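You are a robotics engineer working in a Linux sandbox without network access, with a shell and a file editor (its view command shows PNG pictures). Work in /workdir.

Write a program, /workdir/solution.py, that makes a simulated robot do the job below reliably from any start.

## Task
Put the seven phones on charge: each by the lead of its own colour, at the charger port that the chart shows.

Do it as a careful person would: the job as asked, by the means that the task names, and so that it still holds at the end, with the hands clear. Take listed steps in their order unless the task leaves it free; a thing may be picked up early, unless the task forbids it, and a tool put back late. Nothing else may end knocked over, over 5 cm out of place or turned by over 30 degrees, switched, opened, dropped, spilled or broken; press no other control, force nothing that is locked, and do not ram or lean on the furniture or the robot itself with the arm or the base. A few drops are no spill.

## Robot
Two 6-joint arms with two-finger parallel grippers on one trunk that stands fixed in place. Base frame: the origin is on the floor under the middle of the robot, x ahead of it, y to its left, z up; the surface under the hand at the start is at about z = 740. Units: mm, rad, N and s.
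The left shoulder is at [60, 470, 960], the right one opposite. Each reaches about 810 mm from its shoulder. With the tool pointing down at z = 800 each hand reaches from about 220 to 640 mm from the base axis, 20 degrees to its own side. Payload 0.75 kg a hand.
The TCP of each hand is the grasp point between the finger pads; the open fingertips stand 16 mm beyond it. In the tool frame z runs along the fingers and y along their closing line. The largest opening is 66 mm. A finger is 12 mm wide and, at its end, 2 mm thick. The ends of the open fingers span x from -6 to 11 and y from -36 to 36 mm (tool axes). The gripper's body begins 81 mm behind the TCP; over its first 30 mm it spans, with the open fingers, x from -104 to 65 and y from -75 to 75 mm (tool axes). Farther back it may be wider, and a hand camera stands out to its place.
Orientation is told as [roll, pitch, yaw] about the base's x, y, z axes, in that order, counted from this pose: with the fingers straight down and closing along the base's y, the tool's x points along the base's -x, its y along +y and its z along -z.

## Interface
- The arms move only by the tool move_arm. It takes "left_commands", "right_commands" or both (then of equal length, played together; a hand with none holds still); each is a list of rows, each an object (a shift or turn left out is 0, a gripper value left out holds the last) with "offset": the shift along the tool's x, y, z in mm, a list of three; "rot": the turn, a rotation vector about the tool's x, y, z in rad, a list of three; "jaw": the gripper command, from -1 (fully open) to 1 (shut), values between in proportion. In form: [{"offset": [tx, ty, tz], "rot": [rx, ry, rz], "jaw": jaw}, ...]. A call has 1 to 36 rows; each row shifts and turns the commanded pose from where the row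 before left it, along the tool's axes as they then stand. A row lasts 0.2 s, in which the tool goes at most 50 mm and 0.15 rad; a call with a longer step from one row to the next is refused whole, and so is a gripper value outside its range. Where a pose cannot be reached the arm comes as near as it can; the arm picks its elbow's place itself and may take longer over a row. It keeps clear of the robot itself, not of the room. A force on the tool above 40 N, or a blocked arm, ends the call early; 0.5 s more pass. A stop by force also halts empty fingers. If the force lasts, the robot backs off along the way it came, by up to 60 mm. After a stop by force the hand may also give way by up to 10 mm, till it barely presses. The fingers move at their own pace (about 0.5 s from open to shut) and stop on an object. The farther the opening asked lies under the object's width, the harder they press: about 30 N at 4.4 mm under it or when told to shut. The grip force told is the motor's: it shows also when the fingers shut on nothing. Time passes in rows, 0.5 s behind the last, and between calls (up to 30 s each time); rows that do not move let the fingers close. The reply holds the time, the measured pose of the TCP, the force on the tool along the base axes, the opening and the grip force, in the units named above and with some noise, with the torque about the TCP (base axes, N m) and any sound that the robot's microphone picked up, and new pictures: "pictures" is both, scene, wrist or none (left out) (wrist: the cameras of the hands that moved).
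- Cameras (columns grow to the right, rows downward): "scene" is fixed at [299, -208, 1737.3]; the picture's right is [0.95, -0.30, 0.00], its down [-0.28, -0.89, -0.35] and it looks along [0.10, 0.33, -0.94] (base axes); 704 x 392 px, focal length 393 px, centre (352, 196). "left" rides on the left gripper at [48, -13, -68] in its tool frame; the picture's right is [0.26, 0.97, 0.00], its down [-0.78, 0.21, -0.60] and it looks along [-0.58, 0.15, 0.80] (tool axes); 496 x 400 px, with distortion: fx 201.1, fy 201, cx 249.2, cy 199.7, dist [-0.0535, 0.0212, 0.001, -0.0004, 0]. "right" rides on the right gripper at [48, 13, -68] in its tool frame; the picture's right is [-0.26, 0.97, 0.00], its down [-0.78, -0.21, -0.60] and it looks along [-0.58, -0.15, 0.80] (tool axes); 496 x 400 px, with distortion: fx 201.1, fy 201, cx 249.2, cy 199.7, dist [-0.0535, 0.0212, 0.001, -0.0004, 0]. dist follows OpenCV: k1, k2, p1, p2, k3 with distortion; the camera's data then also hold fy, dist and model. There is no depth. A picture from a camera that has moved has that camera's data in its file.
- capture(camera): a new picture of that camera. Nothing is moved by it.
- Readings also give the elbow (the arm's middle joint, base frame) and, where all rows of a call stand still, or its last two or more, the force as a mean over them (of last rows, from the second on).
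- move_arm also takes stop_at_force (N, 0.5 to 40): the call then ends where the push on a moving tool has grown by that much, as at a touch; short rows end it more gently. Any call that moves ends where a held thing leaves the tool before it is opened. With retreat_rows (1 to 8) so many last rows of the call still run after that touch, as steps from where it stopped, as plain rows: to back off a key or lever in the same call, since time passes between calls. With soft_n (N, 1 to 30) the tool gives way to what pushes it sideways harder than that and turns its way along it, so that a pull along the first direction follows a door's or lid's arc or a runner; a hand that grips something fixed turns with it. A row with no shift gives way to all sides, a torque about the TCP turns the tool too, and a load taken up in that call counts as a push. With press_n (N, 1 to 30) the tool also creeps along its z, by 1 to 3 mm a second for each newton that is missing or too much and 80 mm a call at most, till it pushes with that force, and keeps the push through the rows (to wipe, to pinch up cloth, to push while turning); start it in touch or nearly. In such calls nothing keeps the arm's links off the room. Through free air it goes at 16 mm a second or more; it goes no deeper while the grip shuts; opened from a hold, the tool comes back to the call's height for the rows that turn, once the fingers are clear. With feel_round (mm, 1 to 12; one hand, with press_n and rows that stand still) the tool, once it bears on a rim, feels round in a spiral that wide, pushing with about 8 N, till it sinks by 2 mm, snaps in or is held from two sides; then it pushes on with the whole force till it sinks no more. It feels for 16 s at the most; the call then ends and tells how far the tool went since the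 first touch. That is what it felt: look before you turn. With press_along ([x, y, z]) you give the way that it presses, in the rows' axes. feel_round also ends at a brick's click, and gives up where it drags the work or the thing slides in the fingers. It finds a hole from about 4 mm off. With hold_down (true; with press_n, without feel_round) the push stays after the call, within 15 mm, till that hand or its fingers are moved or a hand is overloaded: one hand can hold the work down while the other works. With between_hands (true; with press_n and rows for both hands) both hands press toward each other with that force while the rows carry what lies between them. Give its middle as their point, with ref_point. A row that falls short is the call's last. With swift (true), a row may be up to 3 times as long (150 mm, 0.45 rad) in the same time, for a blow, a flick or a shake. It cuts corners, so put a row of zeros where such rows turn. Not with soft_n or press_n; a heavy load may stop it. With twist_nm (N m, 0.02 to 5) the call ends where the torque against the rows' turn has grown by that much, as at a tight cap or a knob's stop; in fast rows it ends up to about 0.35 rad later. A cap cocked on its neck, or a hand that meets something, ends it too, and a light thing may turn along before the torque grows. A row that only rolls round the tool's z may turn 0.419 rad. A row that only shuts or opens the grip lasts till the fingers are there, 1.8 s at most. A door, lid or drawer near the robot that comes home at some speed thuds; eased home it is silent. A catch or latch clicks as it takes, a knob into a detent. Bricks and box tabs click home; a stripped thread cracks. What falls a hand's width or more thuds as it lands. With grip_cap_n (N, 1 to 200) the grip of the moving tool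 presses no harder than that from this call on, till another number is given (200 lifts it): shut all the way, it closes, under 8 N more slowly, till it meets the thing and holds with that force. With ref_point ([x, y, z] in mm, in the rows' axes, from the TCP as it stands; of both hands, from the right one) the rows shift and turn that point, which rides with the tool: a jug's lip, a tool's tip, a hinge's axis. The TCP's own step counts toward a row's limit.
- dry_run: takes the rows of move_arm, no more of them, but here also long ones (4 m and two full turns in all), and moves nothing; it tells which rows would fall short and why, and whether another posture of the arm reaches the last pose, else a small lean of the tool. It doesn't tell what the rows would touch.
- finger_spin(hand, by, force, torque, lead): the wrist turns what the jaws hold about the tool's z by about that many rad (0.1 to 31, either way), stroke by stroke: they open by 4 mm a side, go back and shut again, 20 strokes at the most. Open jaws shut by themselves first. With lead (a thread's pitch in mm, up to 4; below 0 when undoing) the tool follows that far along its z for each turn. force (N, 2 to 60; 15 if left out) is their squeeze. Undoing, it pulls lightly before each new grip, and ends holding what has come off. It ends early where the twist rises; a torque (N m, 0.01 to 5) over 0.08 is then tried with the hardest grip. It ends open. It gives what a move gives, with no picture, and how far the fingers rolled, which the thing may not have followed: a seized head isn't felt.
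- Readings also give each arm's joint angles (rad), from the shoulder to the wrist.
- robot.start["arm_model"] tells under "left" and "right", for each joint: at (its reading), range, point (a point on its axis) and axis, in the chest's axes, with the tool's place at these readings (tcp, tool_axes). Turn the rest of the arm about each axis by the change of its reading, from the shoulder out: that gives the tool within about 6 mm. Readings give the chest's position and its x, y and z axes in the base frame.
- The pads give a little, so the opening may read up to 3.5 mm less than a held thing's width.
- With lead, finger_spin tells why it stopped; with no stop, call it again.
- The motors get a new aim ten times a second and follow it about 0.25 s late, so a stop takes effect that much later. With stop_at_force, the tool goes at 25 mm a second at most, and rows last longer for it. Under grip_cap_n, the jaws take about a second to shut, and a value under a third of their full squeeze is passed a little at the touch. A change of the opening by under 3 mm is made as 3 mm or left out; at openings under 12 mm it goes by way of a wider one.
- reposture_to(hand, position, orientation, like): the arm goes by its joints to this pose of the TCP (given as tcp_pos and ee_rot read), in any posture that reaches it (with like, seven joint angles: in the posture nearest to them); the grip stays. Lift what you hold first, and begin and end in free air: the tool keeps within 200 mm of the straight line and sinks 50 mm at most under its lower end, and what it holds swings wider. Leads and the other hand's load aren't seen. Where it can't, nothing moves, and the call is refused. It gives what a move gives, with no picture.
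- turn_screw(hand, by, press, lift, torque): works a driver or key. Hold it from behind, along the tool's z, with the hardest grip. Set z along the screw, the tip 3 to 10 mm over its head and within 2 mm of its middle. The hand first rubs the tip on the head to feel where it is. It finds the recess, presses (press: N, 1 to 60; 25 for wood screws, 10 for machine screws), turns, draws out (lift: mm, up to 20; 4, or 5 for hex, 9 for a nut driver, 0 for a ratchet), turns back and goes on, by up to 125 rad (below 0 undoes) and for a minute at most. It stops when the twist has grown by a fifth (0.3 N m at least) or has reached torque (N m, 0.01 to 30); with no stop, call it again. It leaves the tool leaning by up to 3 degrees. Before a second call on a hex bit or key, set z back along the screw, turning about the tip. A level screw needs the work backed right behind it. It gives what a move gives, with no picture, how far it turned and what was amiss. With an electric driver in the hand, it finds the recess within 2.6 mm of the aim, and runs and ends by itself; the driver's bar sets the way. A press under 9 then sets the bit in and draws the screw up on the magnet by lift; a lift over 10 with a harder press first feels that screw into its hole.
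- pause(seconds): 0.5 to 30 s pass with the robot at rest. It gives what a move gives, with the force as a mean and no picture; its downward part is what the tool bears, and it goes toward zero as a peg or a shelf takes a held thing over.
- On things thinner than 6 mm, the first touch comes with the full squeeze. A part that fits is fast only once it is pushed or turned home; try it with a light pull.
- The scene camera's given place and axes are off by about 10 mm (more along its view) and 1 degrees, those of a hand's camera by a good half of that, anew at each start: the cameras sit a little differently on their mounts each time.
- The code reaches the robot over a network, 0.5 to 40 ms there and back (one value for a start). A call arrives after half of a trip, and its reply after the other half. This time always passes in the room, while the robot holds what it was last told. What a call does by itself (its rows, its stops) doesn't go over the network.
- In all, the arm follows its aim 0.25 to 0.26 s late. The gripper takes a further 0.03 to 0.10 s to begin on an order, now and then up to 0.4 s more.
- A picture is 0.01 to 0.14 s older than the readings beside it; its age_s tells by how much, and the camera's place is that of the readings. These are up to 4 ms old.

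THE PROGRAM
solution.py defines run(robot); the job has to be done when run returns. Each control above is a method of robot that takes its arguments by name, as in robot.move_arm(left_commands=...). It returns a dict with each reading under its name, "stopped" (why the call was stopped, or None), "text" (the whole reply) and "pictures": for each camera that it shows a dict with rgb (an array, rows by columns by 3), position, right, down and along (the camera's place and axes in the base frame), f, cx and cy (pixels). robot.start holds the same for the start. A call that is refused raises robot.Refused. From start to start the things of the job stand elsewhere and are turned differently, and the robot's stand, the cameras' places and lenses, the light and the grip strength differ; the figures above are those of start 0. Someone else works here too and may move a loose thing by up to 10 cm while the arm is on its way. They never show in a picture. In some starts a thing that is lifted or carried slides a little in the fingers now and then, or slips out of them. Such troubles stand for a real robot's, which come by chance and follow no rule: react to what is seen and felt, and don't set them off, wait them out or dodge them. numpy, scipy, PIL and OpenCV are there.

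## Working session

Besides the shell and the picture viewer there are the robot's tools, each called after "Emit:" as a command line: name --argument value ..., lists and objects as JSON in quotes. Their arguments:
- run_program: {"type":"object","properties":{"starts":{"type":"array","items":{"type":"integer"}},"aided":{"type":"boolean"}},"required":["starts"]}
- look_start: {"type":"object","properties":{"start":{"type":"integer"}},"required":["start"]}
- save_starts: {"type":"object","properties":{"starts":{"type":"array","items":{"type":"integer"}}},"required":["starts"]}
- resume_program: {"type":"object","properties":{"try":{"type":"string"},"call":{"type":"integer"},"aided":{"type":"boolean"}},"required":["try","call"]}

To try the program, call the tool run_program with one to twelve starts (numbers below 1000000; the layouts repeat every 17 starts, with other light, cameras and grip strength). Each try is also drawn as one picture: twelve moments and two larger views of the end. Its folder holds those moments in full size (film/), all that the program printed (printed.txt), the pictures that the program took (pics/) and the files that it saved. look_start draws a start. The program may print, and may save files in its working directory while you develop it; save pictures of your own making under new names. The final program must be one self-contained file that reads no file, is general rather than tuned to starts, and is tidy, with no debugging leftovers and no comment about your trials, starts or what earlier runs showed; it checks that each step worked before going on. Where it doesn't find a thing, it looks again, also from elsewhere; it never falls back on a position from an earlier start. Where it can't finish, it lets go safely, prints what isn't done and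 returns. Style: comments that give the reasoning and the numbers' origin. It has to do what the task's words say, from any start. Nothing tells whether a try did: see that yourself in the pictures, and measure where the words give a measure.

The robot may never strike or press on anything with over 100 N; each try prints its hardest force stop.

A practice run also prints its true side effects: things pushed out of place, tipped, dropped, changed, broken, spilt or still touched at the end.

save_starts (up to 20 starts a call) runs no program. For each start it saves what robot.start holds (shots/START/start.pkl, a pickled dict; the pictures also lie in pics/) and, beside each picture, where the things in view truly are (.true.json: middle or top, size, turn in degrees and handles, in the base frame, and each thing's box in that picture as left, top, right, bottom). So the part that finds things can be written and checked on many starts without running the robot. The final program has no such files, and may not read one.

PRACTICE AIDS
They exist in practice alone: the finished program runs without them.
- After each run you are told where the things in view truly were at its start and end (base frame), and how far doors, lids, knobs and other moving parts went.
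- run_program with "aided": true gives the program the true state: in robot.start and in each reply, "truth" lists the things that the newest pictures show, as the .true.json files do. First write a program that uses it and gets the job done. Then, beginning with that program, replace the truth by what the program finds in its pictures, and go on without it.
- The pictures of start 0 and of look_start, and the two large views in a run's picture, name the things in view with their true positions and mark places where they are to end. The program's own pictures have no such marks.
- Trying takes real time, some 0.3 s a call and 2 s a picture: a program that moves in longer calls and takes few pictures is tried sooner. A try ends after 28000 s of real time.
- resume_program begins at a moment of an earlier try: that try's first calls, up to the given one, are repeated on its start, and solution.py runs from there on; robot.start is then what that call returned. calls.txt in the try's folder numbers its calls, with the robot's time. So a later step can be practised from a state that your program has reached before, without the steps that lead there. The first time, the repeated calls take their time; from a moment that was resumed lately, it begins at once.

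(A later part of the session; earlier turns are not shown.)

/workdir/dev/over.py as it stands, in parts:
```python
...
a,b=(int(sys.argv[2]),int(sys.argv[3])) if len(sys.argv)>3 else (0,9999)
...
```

```bash
cd /workdir; cat dev/devbase.py; cat dev/over.py dev/snaps.py dev/pics.py dev/n.sh dev/lib.py dev/t16.py
```

```text
import pickle, time, os, sys
np.set_printoptions(suppress=True, linewidth=200, precision=2, legacy='1.25')
SC=np.r_[1,1,1,57.3,57.3,57.3]
RESUME=None;OVERVIEW=False;DBG=[];LOG=[];SNAPS=[];NOTE=[];CALL=[0]
class Spy:
    """records every call"""
    def __init__(s,robot): s.robot=robot;s.start=robot.start;s.Refused=robot.Refused;s.n=0
    def __getattr__(s,name):
        f=getattr(s.robot,name)
        def g(**k):
            r=f(**k);s.n+=1;CALL[0]=s.n;LOG.append(dict(n=s.n,name=name,args=k,r=r));return r
        return g
def fmt(x):
    if isinstance(x,(float,np.floating)): return '%.2f'%x
    if isinstance(x,tuple): return '('+' '.join(fmt(y) for y in x)+')'
    return str(x)
def note(*a):
    with open('notes.txt','a') as f: f.write('#%d '%CALL[0]+' '.join(fmt(x) for x in a)+'\n')
def show(pic,cam,items,sc=3,box=None):
    im=cv2.resize(pic.rgb[:,:,::-1],None,fx=sc,fy=sc,interpolation=cv2.INTER_CUBIC).clip(0,255).astype(np.uint8)
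    for plug,pose in items:
        e=plug_outline(plug,(pose.inv()@cam).p);uv=pic.pixels(cam.inv()(pose(e.points)))
        for u in uv[::2]: cv2.circle(im,(int((u[0]+.5)*sc),int((u[1]+.5)*sc)),1,(255,255,0) if plug is WIDE else (255,0,255),-1)
        u=pic.pixels(cam.inv()(pose([plug.tongue,0,0])));cv2.circle(im,(int((u[0]+.5)*sc),int((u[1]+.5)*sc)),1,(0,0,255),-1)
    if box:
        u=pic.pixels(cam.inv()(items[0][1]([-8,0,0])));im=cv2.getRectSubPix(im,(box*sc,box*sc),(float(u[0]*sc),float(u[1]*sc)))
    return im[::-1,::-1].copy()
def snap(pic,cam,plug,pose):
    os.makedirs('snaps',exist_ok=True);im=show(pic,cam,[(plug,pose)],3,100);cv2.putText(im,str(CALL[0]),(3,14),0,.5,(255,255,255),1)
    SNAPS.append(0);cv2.imwrite('snaps/%04d_%d.png'%(CALL[0],len(SNAPS)),im)
def save_job(job,name=None):
    k=lambda e:(e.colour,e.plug.name)
    pickle.dump(dict(arms={a.side:dict(state=a.state,doubt=a.doubt,wood=a.wood,mount=(a.mount.R,a.mount.p),command=(a.command.R,a.command.p)) for a in job.arms},
      parked=[a.side for a in job.parked],seen={k(e):(v.R,v.p) for e,v in job.seen.items()},seated=[k(e) for e in job.seated],offered=[k(e) for e in job.offered],
      mouths={k(e):v for e,v in job.mouths.items()},ends=[k(e) for e in job.ends],clutter=job.clutter.astype(np.float16)),open(name or 'job%d.pkl'%CALL[0],'wb'))
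def load_job(job,name):
    d=pickle.load(open(name,'rb'));E=lambda k:End(k[0],{'wide':WIDE,'narrow':NARROW}[k[1]])
    for a in job.arms:
        v=d['arms'][a.side];a.state=v['state'];a.doubt=v['doubt'];a.wood=v['wood'];a.mount=Pose(*v['mount']);a.command=Pose(*v['command'])
    job.parked={a for a in job.arms if a.side in d['parked']}
    job.seen={E(k):Pose(*v) for k,v in d['seen'].items()};job.seated={E(k) for k in d['seated']};job.offered={E(k) for k in d['offered']}
    job.mouths={E(k):v for k,v in d['mouths'].items()};job.ends=[E(k) for k in d['ends']];job.clutter=d['clutter'].astype(np.float32)
def dump(start=None):
    for l in LOG:
        for p in l['r']['pictures'].values(): p['rgb']=np.asarray(p['rgb'],np.uint8)
    pickle.dump((start,LOG),open('log.pkl','wb'))
def tru(r,name):
    for t in r.get('truth') or []:
        if t['name']==name: return t['centre'],t['yaw'],t['tilt']
def extra(r):
    return [l for l in r['text'].split('\n') if not l.startswith(('left','right','chest','clock'))]
PORTS=dict(red=2,white=1,green=5,yellow=3,blue=4,purple=7,orange=6);SLOTS=dict(zip('red white green yellow blue purple orange'.split(),range(7)))
def ortho(pic,cam,z=4.0,sc=1.5,box=(110,-290,330,-330)):
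    x,y=np.meshgrid(np.arange(box[0],box[1],-1/sc),np.arange(box[2],box[3],-1/sc),indexing='ij')
    uv=pic.pixels(cam.inv()(np.stack([x,y,np.full_like(x,z)],-1)))
    ok=pic.inside(uv)&(sample(pic.fingers,uv)==0)
    return (sample(pic.rgb,uv)*ok[...,None])[:,:,::-1].clip(0,255).astype(np.uint8)
def overview(job,y=0,label=''):
    if not OVERVIEW: return
    arm,pic=job.overlook(np.array([-90.,y,0]),300)
    im=ortho(pic,arm.camera);cv2.putText(im,'%d %s'%(CALL[0],label),(3,20),0,.7,(255,255,255),2)
    os.makedirs('over',exist_ok=True);cv2.imwrite('over/%04d.png'%CALL[0],im)
import sys,glob,cv2,numpy as np
run=glob.glob('/workdir/runs/'+sys.argv[1].replace('_','_start')+'*')[0]
a,b=(int(sys.argv[2]),int(sys.argv[3])) if len(sys.argv)>3 else (0,9999)
cols=int(sys.argv[4]) if len(sys.argv)>4 else 3;sc=float(sys.argv[5]) if len(sys.argv)>5 else .6
ims=[cv2.resize(cv2.imread(f),None,fx=sc,fy=sc,interpolation=cv2.INTER_AREA) for f in sorted(glob.glob(run+'/over/*.png')) if a<=int(f.split('/')[-1][:4])<=b]
while len(ims)%cols: ims.append(np.zeros_like(ims[0]))
cv2.imwrite('/workdir/v/a.png',np.vstack([np.hstack(ims[i:i+cols]) for i in range(0,len(ims),cols)]))
import sys,glob,cv2,numpy as np
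run=glob.glob('/workdir/runs/'+sys.argv[1].replace('_','_start')+'*')[0]
a,b=(int(sys.argv[2]),int(sys.argv[3])) if len(sys.argv)>3 else (0,9999)
ims=[cv2.imread(f) for f in sorted(glob.glob(run+'/snaps/*.png')) if a<=int(f.split('/')[-1][:4])<=b]
cols=int(sys.argv[4]) if len(sys.argv)>4 else 6
while len(ims)%cols: ims.append(np.zeros_like(ims[0]))
cv2.imwrite('/workdir/v/a.png',np.vstack([np.hstack(ims[i:i+cols]) for i in range(0,len(ims),cols)]))
import sys,glob,cv2,pickle,numpy as np
# run cols scale calls...
run=glob.glob('/workdir/runs/'+sys.argv[1].replace('_','_start')+'*')[0];cols=int(sys.argv[2]);sc=float(sys.argv[3])
_,logs=pickle.load(open(run+'/log.pkl','rb'));ims=[]
for n in map(int,sys.argv[4:]):
    l=[l for l in logs if l['n']<=n and l['r']['pictures']][-1]
    for k,p in l['r']['pictures'].items():
        im=p['rgb'][:,:,::-1]
        if k!='scene': im=im[::-1,::-1]
        im=cv2.resize(im,(int(496*sc),int(400*sc)),interpolation=cv2.INTER_CUBIC);cv2.putText(im,str(l['n']),(3,16),0,.6,(0,255,255),1);ims.append(im)
while len(ims)%cols: ims.append(np.zeros_like(ims[0]))
cv2.imwrite('/workdir/v/a.png',np.vstack([np.hstack(ims[i:i+cols]) for i in range(0,len(ims),cols)]))
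#!/bin/bash
# dev/n.sh run_start from:to ...
r=$(ls -d /workdir/runs/${1/_/_start}* | head -1); shift
for a in "$@"; do awk -v a=${a%:*} -v b=${a#*:} '{n=substr($1,2)+0} n>=a&&n<=b' $r/notes.txt | grep -v " gap \| down " | cut -c1-${W:-125}; echo; done
import pickle,glob,time,sys
exec(''.join(open(f).read() for f in sorted(glob.glob('/workdir/src/[a-y]_*.py'))))
exec(open('/workdir/dev/devbase.py').read())
def told(r,s): return Pose(Rotation.from_euler('xyz',r[s+'_ee_rot']).as_matrix()@DOWN,r[s+'_tcp_pos'])
def replay(logs,start,s,cmd=None):
    "yields log entry, commanded pose"
    cmd=cmd or told(start,s)
    for l in logs:
        for row in l['args'].get(s+'_commands',[]): cmd=cmd@Pose(turn(np.round(row.get('rot',[0,0,0]),3)),np.round(row.get('offset',[0,0,0]),1))
        if s+'_commands' in l['args']:
            if l['r']['stopped']: cmd=told(l['r'],s)
            yield l,cmd
class Fake:
    def __init__(s,start): s.start=start;s.n=0
def grid(ims,cols,out='v/a.png'):
    ims=list(ims)
    while len(ims)%cols: ims.append(np.zeros_like(ims[0]))
    cv2.imwrite(out,np.vstack([np.hstack(ims[i:i+cols]) for i in range(0,len(ims),cols)]))
def note(*a): print(*[fmt(x) for x in a])
def views(run,upto=9999):
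    "replays the calibration of a Job run; yields (call, arm, picture, log entry)"
    start,logs=pickle.load(open(glob.glob(f'/workdir/runs/{run}*')[0]+'/log.pkl','rb'))
    arms={s:Arm(Fake(start),s) for s in('left','right')};sh={s:[] for s in arms}
    for l in logs:
        if l['n']>upto: break
        for s,a in arms.items():
            if s+'_commands' not in l['args']: continue
            a.read(l['r'])
            if s not in l['r']['pictures']: continue
            p=a.picture();sh[s].append((p,a.opening))
            if len(sh[s])==2: a.mount=fit_mount(s,sh[s])
            if len(sh[s])>2: a.locate(p,len(sh[s])==3);yield l['n'],a,p,l
exec(open('/workdir/dev/lib.py').read())
start,logs=pickle.load(open('runs/017_start8/log.pkl','rb'))
job=Job(Fake(start));d=pickle.load(open('runs/017_start8/job29.pkl','rb'))
for a in job.arms:
    v=d['arms'][a.side];a.state=v['state'];a.doubt=v['doubt'];a.wood=v['wood'];a.mount=Pose(*v['mount'])
job.seen={End(k[0],{'wide':WIDE,'narrow':NARROW}[k[1]]):Pose(*v) for k,v in d['seen'].items()}
for c in COLOURS: job.mouths[End(c,WIDE)]=port_place(PORTS[c]);job.mouths[End(c,NARROW)]=socket_place(SLOTS[c])
ends=job.order()
for e in ends:
    t=time.time();g=job.direct_grip(e,job.seen[e]);print(e.colour,e.plug.name,job.seen[e].p,time.time()-t)
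    if g is None:
        o=sorted(job.grips(e,job.seen[e],ON_BODY+ON_CORD),key=lambda o:o[1]-min(o[0],14));print(o[0][:2],o[0][2].arm.side,o[0][2][1:]);job.free_place(e,o[0][2],job.seen[e].p);print(time.time()-t)
```

View /workdir/start0/pics/000_scene.png

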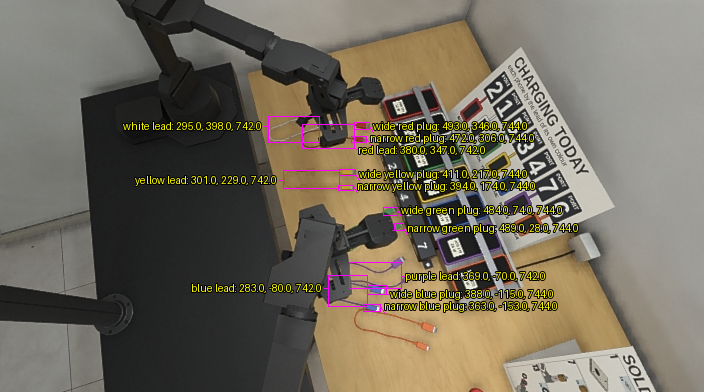

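```bash
cd /workdir; ls runs/019_start3/over | tr '\n' ' '; echo; python dev/over.py 019_3 0 620 4 0.5; python -c "
import cv2;print(cv2.imread('/workdir/v/a.png').shape)"
```

```text
0065.png 0104.png 0140.png 0165.png 0201.png 0220.png 0258.png 0295.png 0318.png 0356.png 0392.png 0411.png 0448.png 0484.png 0503.png 0524.png 0561.png 0601.png 0639.png 0668.png 0692.png 0710.png 0738.png 0766.png 0779.png 0818.png 0855.png 0912.png 0925.png 0945.png 0964.png 0985.png 0998.png 1028.png 1064.png 1092.png 1122.png 1150.png 1180.png 1208.png 1238.png 1271.png 1301.png 1320.png 1350.png 1371.png 1392.png 1420.png 1448.png 1476.png 1504.png 1532.png 1549.png 
(1500, 1980, 3)
```

View /workdir/v/a.png

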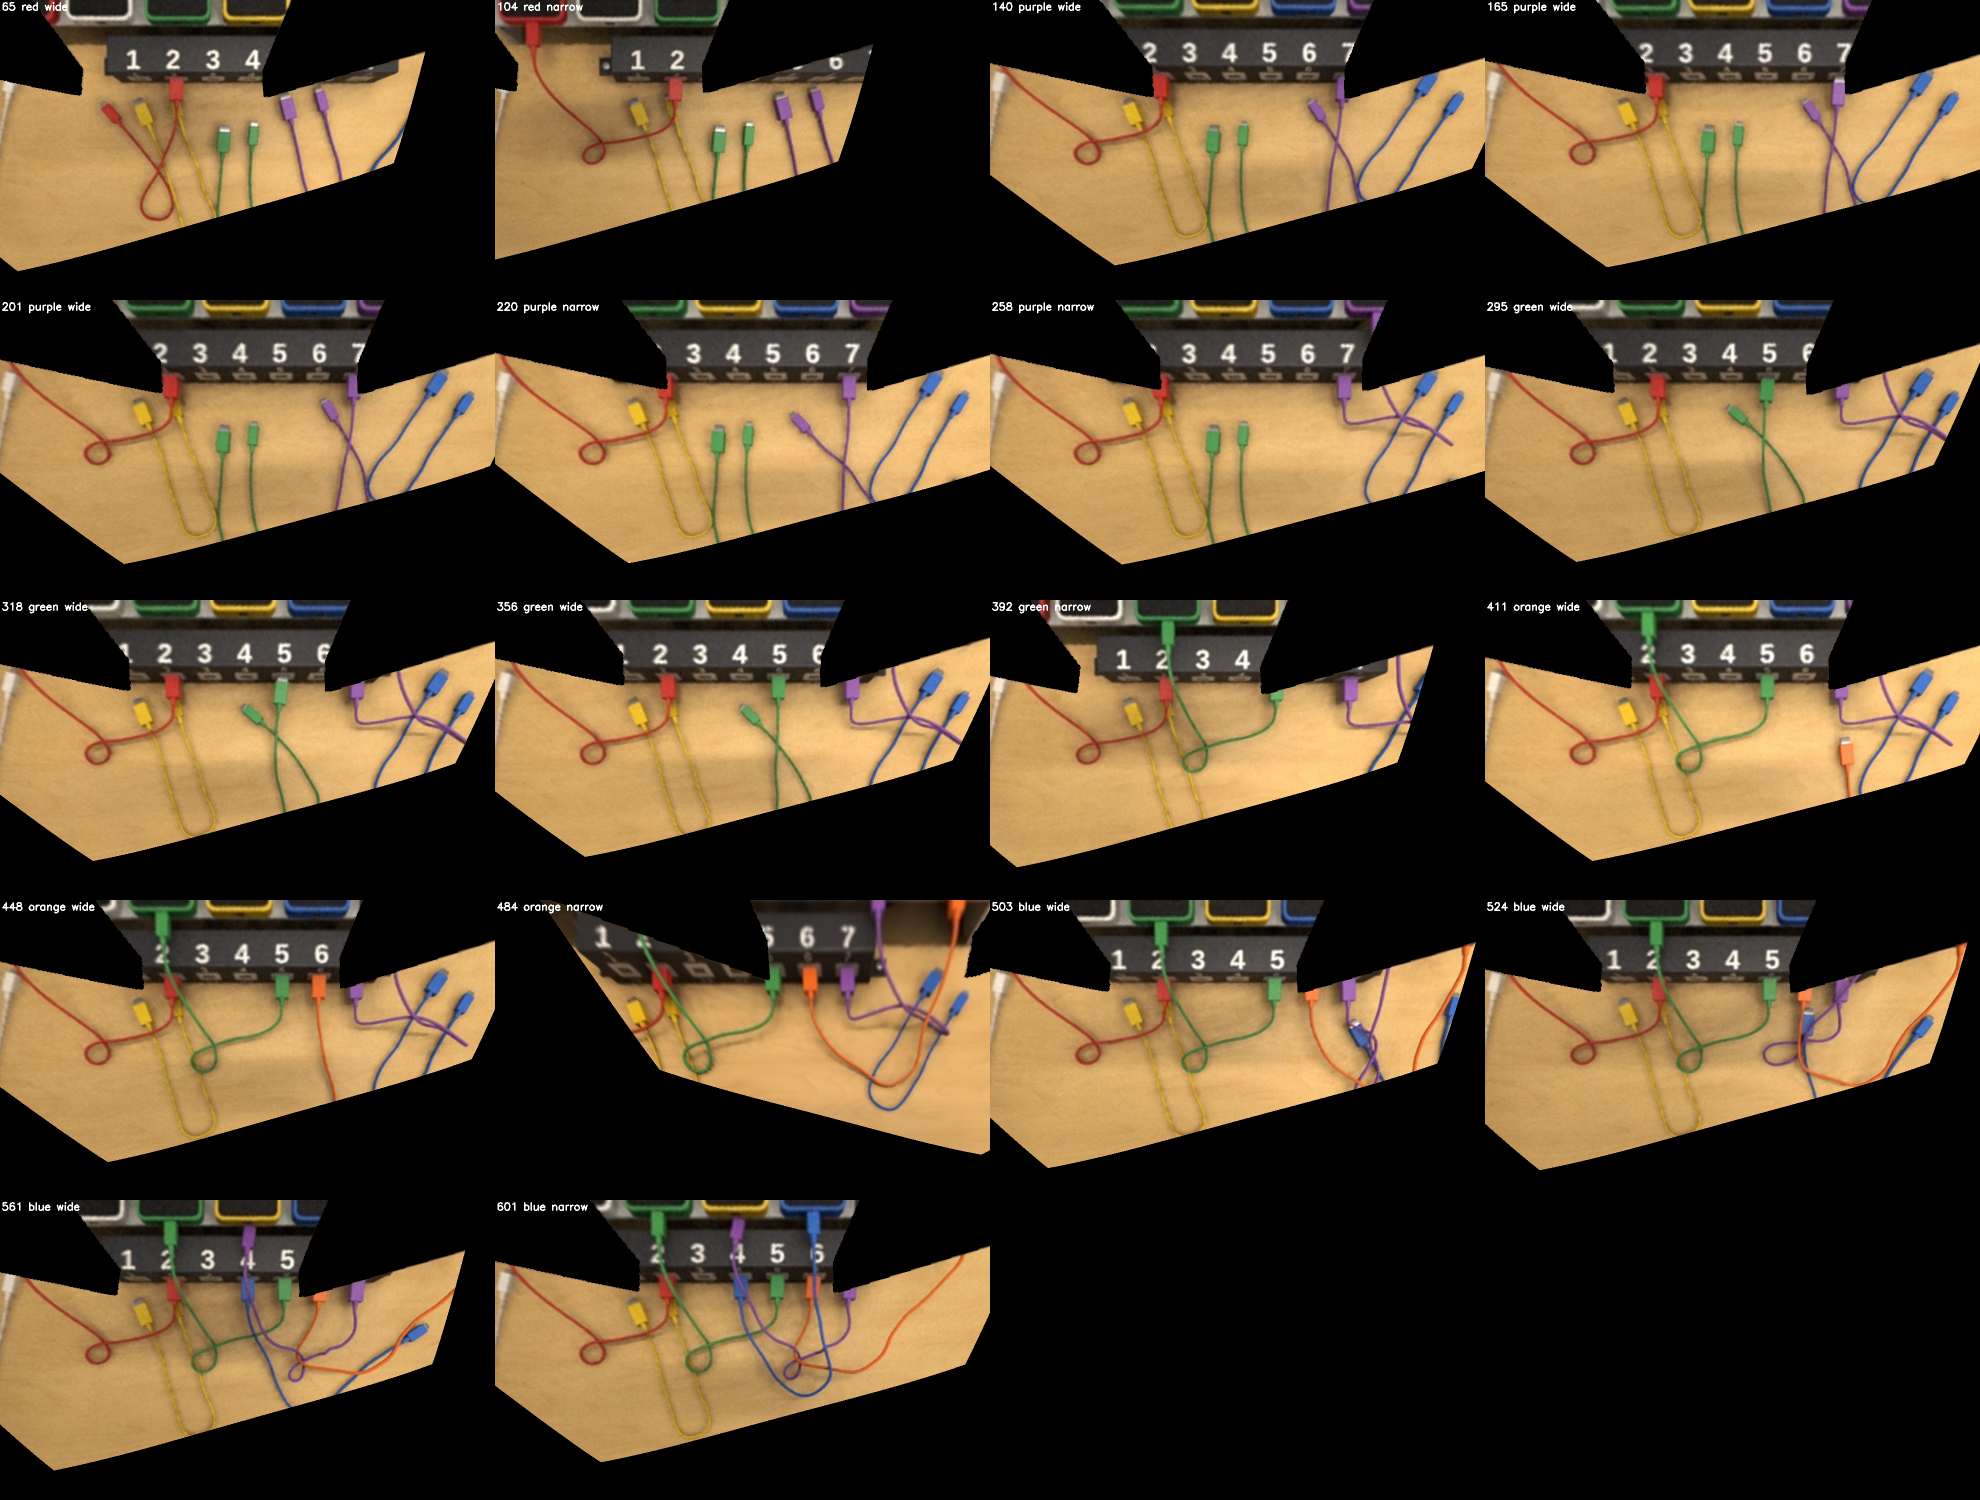

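```bash
cd /workdir; cat > dev/pushes.py <<'E'
import sys,re,glob,numpy as np
def vec(s): return [np.array(v.split(),float) for v in re.findall(r'\[([-\d. e]+)\]',s)]
for name in sys.argv[1:]:
  for run in sorted(glob.glob('/workdir/runs/'+name.replace('_','_start')+'*')):
    who='';seq=[];arm='';last=None;ms=''
    for l in open(run+'/notes.txt'):
        w=l.split()
        if len(w)<2: continue
        if w[1]=='=====': who=' '.join(w[2:4])
        if w[1]=='grip' and len(w)>4: arm=w[4][0]+w[5][:2]
        if w[1]=='measure': ms=w[2]
        if w[1]=='feel': last=vec(l)[0]
        if w[1]=='push':
            v=vec(l);seq.append((float(w[2]),v[0],v[1]))
        elif seq and w[1]!='push':
            print(run[-10:].replace('start',''),w[0],who,arm,ms,'t%.1f'%last[0],' '.join('%.1f/%d'%(s[1][0],np.linalg.norm(s[2])) for s in seq),'yz',seq[-1][1][1:].round(1),'|',w[1],('%.1f'%vec(l)[0][0]) if w[1]=='relaxed' else '',end=' ');seq=[];pend=1
        if w[1] in('sitting','MISSED','TROUBLE') and globals().get('pend'):
            print(w[1],('%.1f'%vec(l)[0][0]) if w[1]=='sitting' else '');pend=0
E
python dev/pushes.py 018 019 | cut -c1-220
```

```text
018_8 #31 yellow narrow [-0 0.88 t-1.5 -0.8/12 0.0/14 0.4/18 0.9/13 1.4/15 3.3/22 6.0/26 6.1/30 6.2/38 yz [-0.8 -0.8] | relaxed 5.9 018_8 #68 green wide [-0 0.95 t-0.3 0.5/14 2.1/17 3.5/17 5.8/18 7.7/24 7.8/30 8.1/23 8.1
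019_3 #100 red narrow l25 0.87 t1.5 1.7/9 2.4/9 3.1/15 3.5/15 4.0/17 4.3/20 5.1/20 8.1/19 8.3/30 yz [ 0.5 -0.6] | relaxed 8.3 sitting -0.6
019_3 #135 purple wide l40 1.00 t-1.3 -0.8/11 0.1/14 1.0/10 1.3/19 2.5/14 3.0/23 3.3/26 6.1/25 7.9/33 yz [-0.6 -0.8] | TROUBLE  TROUBLE 
019_3 #196 purple wide l40 1.00 t-0.6 -0.5/9 -0.3/17 1.6/13 2.9/19 4.4/29 8.4/26 8.7/40 yz [-0.4 -0.6] | relaxed 8.4 sitting -0.7
019_3 #252 purple narrow r40 0.95 t-0.2 0.2/13 1.5/8 1.8/18 2.1/18 3.4/20 6.7/21 7.0/33 7.0/31 yz [ 0.6 -0.4] | relaxed 6.8 sitting -1.0
019_3 #290 green wide l30 0.98 t-0.5 -0.4/11 0.2/15 1.7/18 3.2/13 3.4/20 6.4/15 8.3/26 8.4/31 yz [ 0.2 -0.4] | TROUBLE  TROUBLE 
019_3 #351 green wide l30 0.98 t-0.2 0.0/9 0.1/10 2.0/12 3.0/15 3.8/21 7.9/15 8.7/32 8.8/34 yz [-0.8  0.1] | relaxed 8.6 sitting -0.1
019_3 #388 green narrow l30 0.89 t0.2 0.5/13 0.5/16 2.1/14 2.2/19 4.2/17 6.2/19 6.4/33 6.5/33 yz [-0.4 -0.7] | relaxed 6.3 sitting -0.4
019_3 #443 orange wide l30 0.98 t0.2 0.3/9 0.4/15 0.5/23 4.0/16 8.4/22 8.6/33 8.7/36 yz [-0.3 -0.5] | relaxed 8.5 sitting -0.8
019_3 #480 orange narrow r30 0.93 t-0.6 0.3/13 0.8/14 1.0/10 1.8/18 3.0/21 5.3/21 6.8/31 7.0/36 yz [ 0.6 -0.8] | relaxed 7.0 sitting -0.5
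019_3 #556 blue wide l30 0.79 t0.3 0.8/11 1.9/12 3.0/14 4.0/21 4.9/24 8.3/16 9.3/28 9.3/29 yz [ 0.1 -0.6] | relaxed 9.2 sitting -0.2
019_3 #597 blue narrow l35 0.87 t-1.5 -1.0/3 0.0/17 0.8/19 1.3/24 1.4/13 2.3/17 4.7/24 5.7/36 yz [-0.4 -0.5] | relaxed 5.5 sitting -1.3
019_3 #634 yellow wide l30 1.00 t0.1 0.3/14 1.7/14 2.4/16 2.8/18 3.8/20 5.3/17 8.7/24 8.8/32 9.0/34 yz [-0.1 -0.5] | relaxed 8.9 sitting -0.6
019_3 #813 white wide l15 0.87 t0.7 1.0/15 1.4/12 1.4/17 2.2/16 2.7/18 3.0/20 6.3/20 8.0/25 8.1/28 8.3/34 yz [-0.1 -0.1] | relaxed 8.1 sitting -1.0
019_3 #851 white narrow l25 0.76 t1.5 2.0/17 2.5/17 2.5/21 2.8/21 5.1/18 6.6/23 6.7/29 yz [-0.1 -0.1] | relaxed 6.5 sitting -0.6
019_3 #907 red wide l15 0.95 t-0.2 0.7/9 1.5/11 2.2/13 2.8/9 3.4/15 3.9/17 4.5/19 7.1/17 8.9/23 9.0/28 yz [ 0.3 -0.5] | relaxed 9.0 sitting -0.8
019_3 #1059 orange wide l30 0.82 t0.1 0.1/15 2.4/10 3.7/11 7.9/12 8.3/28 8.7/30 yz [-0.6  0.2] | relaxed 8.5 sitting -0.8
019_8 #65 white wide l15 0.81 t0.2 0.6/11 1.2/10 2.3/10 2.5/16 2.8/16 3.3/21 3.4/22 6.4/19 8.7/21 8.9/26 8.9/33 yz [-0.5 -1.3] | relaxed 8.7 sitting -1.0
019_8 #103 white narrow l15 0.83 t2.3 2.5/15 2.8/16 3.1/17 4.1/15 4.2/24 4.3/18 4.4/28 4.6/23 yz [-0.9 -0.6] | relaxed 4.3 sitting -4.1
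019_8 #140 white narrow l30 1.00 t-0.9 0.1/11 0.2/16 1.0/14 1.1/18 2.3/17 2.4/23 4.4/18 6.0/24 6.5/30 yz [-0.5 -1.1] | relaxed 6.2 sitting -0.4
019_8 #177 red wide l30 1.00 t-0.5 -0.4/15 -0.3/17 1.3/16 2.5/15 2.7/23 3.3/23 3.4/27 7.1/20 7.6/30 7.6/34 yz [-0.9 -0.3] | relaxed 7.4 sitting -0.6
019_8 #220 red narrow l25 0.98 t2.2 2.9/14 3.3/20 3.8/17 4.8/21 6.4/20 7.0/25 yz [ 0.3 -0.7] | relaxed 6.9 sitting -0.6
019_8 #257 purple wide r30 0.93 t0.1 0.3/7 0.6/12 0.8/12 3.1/19 4.2/26 5.2/26 5.4/30 9.2/31 yz [0.5 0.3] | TROUBLE  TROUBLE 
019_8 #318 purple wide r30 0.91 t0.4 0.3/18 0.4/19 0.5/16 3.0/20 4.3/25 4.5/28 8.0/28 9.0/34 yz [0.2 0.2] | relaxed 8.8 sitting -0.7
019_8 #356 purple narrow r30 0.98 t-0.1 1.3/5 1.6/14 1.7/20 1.9/23 2.8/23 5.3/20 7.4/29 7.6/39 yz [ 0.5 -0.2] | relaxed 7.3 sitting -0.9
019_8 #391 green wide l30 1.00 t-0.1 0.9/14 2.3/16 3.5/16 6.0/17 8.1/16 8.2/27 8.3/32 yz [-1.   0.1] | relaxed 8.0 sitting -0.7
019_8 #441 green narrow l30 0.70 t3.1 5.5/7 9.6/10 yz [4.1 2.9] | relaxed 9.5 sitting -3.8
019_8 #481 green narrow l30 0.98 t-0.7 0.2/8 0.5/9 0.8/16 1.9/14 2.5/18 3.4/22 6.3/20 6.7/28 6.7/32 yz [-0.7 -1.3] | relaxed 6.4 sitting -0.4
019_8 #516 orange wide r35 0.90 t-0.2 -0.3/10 -0.2/13 0.1/19 0.4/26 2.9/24 5.8/24 8.7/33 yz [0.3 0.7] | TROUBLE  TROUBLE 
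019_8 #643 orange wide r40 0.89 t4.0 10.3/11 yz [-5.   0.7] | relaxed 11.0 sitting -1.2
019_8 #700 orange narrow r30 0.93 t0.4 0.7/13 1.2/12 2.1/13 2.3/21 3.2/21 6.6/14 6.9/32 7.0/29 yz [ 0.4 -0.4] | relaxed 6.8 sitting 0.1
019_8 #772 blue wide l30 0.98 t-0.5 0.4/11 1.0/12 1.5/18 3.1/19 5.0/21 7.7/24 7.9/28 8.1/33 yz [-0.9 -0.4] | relaxed 7.7 sitting 0.0
019_8 #826 blue narrow l40 1.00 t-1.8 -1.3/13 -0.3/11 -0.1/13 0.5/25 1.2/20 4.4/28 yz [-0.8 -0.1] | TROUBLE  TROUBLE 
019_8 #872 blue narrow l40 0.85 t-1.1 0.4/9 7.3/8 yz [ 5.4 -0.8] | relaxed 7.3 sitting -8.3
019_8 #912 blue narrow l40 0.90 t-1.9 -0.6/16 0.2/19 0.6/23 1.6/8 2.0/26 2.0/30 4.8/25 6.4/16 6.5/25 yz [-1.  -1.4] | relaxed 5.3 sitting -1.7
019_8 #950 yellow wide l25 0.91 t-0.4 0.7/7 1.0/13 1.4/15 2.7/11 2.8/20 3.2/20 5.2/19 8.8/22 9.0/30 10.2/33 yz [-0.7 -0.9] | relaxed 10.0 sitting -0.8
019_8 #1005 yellow narrow l30 0.98 t-0.8 -0.2/15 0.1/12 0.1/20 0.2/14 0.6/13 1.6/23 4.6/18 6.2/32 yz [-0.9 -0.6] | TROUBLE  TROUBLE 
019_8 #1102 yellow narrow l30 0.97 t0.4 1.1/11 1.4/14 1.9/16 2.6/17 3.0/25 5.4/19 7.5/25 7.6/36 yz [-0.7 -1.6] | relaxed 7.2 sitting -0.7
019_8 #1167 red wide l30 1.00 t-0.6 0.1/11 0.9/13 2.0/13 2.2/18 2.4/20 3.7/18 3.9/26 6.0/19 7.7/27 7.8/33 8.2/33 yz [-0.8 -0.6] | relaxed 8.0 sitting -0.6
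019_8 #1281 orange wide r40 0.90 t-3.5 -3.3/10 -2.8/16 -2.6/17 -1.2/23 -0.1/24 0.3/27 0.5/32 1.1/37 yz [ 1.2 -2. ] | relaxed 0.9 MISSED 
019_8 #1302 orange wide r40 0.75 t-0.5 -0.4/4 -0.4/5 -0.3/9 -0.3/9 -0.3/14 -0.2/14 -0.1/16 -0.1/20 yz [7.4 4. ] | relaxed -0.4 MISSED 
019_8 #1322 orange wide r40 0.88 t-2.2 -1.7/13 -1.5/13 -0.3/15 0.2/20 0.5/27 0.6/22 0.8/33 0.9/34 yz [ 0.6 -1.6] | relaxed 0.9 MISSED 
019_8 #1340 orange wide r40 0.81 t-2.6 -2.4/17 -2.3/18 -2.0/21 -1.7/23 0.8/21 1.7/32 yz [-0.5 -2.8] | relaxed 1.4 MISSED 
019_8 #1362 orange wide r40 0.81 t-1.0 -0.6/14 -0.1/14 0.8/16 0.9/23 1.0/14 1.1/26 1.2/24 2.3/30 2.7/33 yz [ 2.3 -1.2] | TROUBLE  TROUBLE 
019_8 #1401 orange wide r35 0.96 t-0.9 -0.7/17 -0.7/21 -0.6/11 1.1/12 3.2/27 3.3/31 7.4/26 yz [0.4 0.2] | TROUBLE  TROUBLE 
019_8 #1529 orange wide r35 1.00 t0.3 0.4/9 0.4/19 0.6/11 0.6/17 3.4/24 6.1/24 9.0/37 yz [ 0.4 -0.2] | relaxed 8.8 sitting -0.4
019_8 #1562 blue narrow r40 0.97 t-4.1 -0.1/1 yz [-7.3 -8.3] | relaxed -0.6 MISSED 
019_8 #1589 blue narrow r40 0.89 t-0.7 -0.8/12 0.3/8 1.2/10 1.2/11 1.2/12 2.2/14 2.2/11 2.2/12 3.6/12 4.4/13 4.5/12 6.2/15 yz [0.5 0.6] | TROUBLE  TROUBLE 
019_8 #1641 blue narrow r40 0.92 t0.2 0.8/18 1.0/22 1.1/15 1.3/23 1.7/25 4.9/23 7.3/34 yz [ 0.4 -0.5] | relaxed 7.2 sitting -2.7
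019_8 #1756 yellow wide l30 0.81 t-4.3 -3.0/12 -3.3/19 -2.4/16 -2.4/22 -2.2/25 -2.1/31 -1.5/33 yz [ 2.9 -3.9] | relaxed -3.5 MISSED 
019_8 #1780 yellow wide l30 0.81 t0.0 0.6/9 1.2/13 1.7/17 2.9/17 3.1/21 3.4/24 5.6/17 6.5/29 8.2/29 8.5/35 yz [-1.  -1.7] | relaxed 8.1 sitting -0.9
```

```bash
cd /workdir; python dev/over.py 019_8 0 1200 5 0.4; ls runs/019_start8/over | tr '\n' ' '
```

```text
0070.png 0107.png 0144.png 0182.png 0188.png 0224.png 0264.png 0286.png 0324.png 0360.png 0396.png 0415.png 0448.png 0485.png 0523.png 0550.png 0577.png 0604.png 0650.png 0668.png 0704.png 0722.png 0741.png 0777.png 0798.png 0832.png 0880.png 0917.png 0955.png 0974.png 1010.png 1040.png 1068.png 1107.png 1172.png 1185.png 1198.png 1211.png 1224.png 1237.png 1250.png 1371.png 1407.png 1438.png 1462.png 1498.png 1534.png 1594.png 1646.png 1667.png 1701.png 1713.png 1726.png 1785.png 1813.png 1826.png 1839.png 1852.png 1865.png 1878.png 1906.png 1934.png 1946.png 1959.png 1972.png 1985.png 
```

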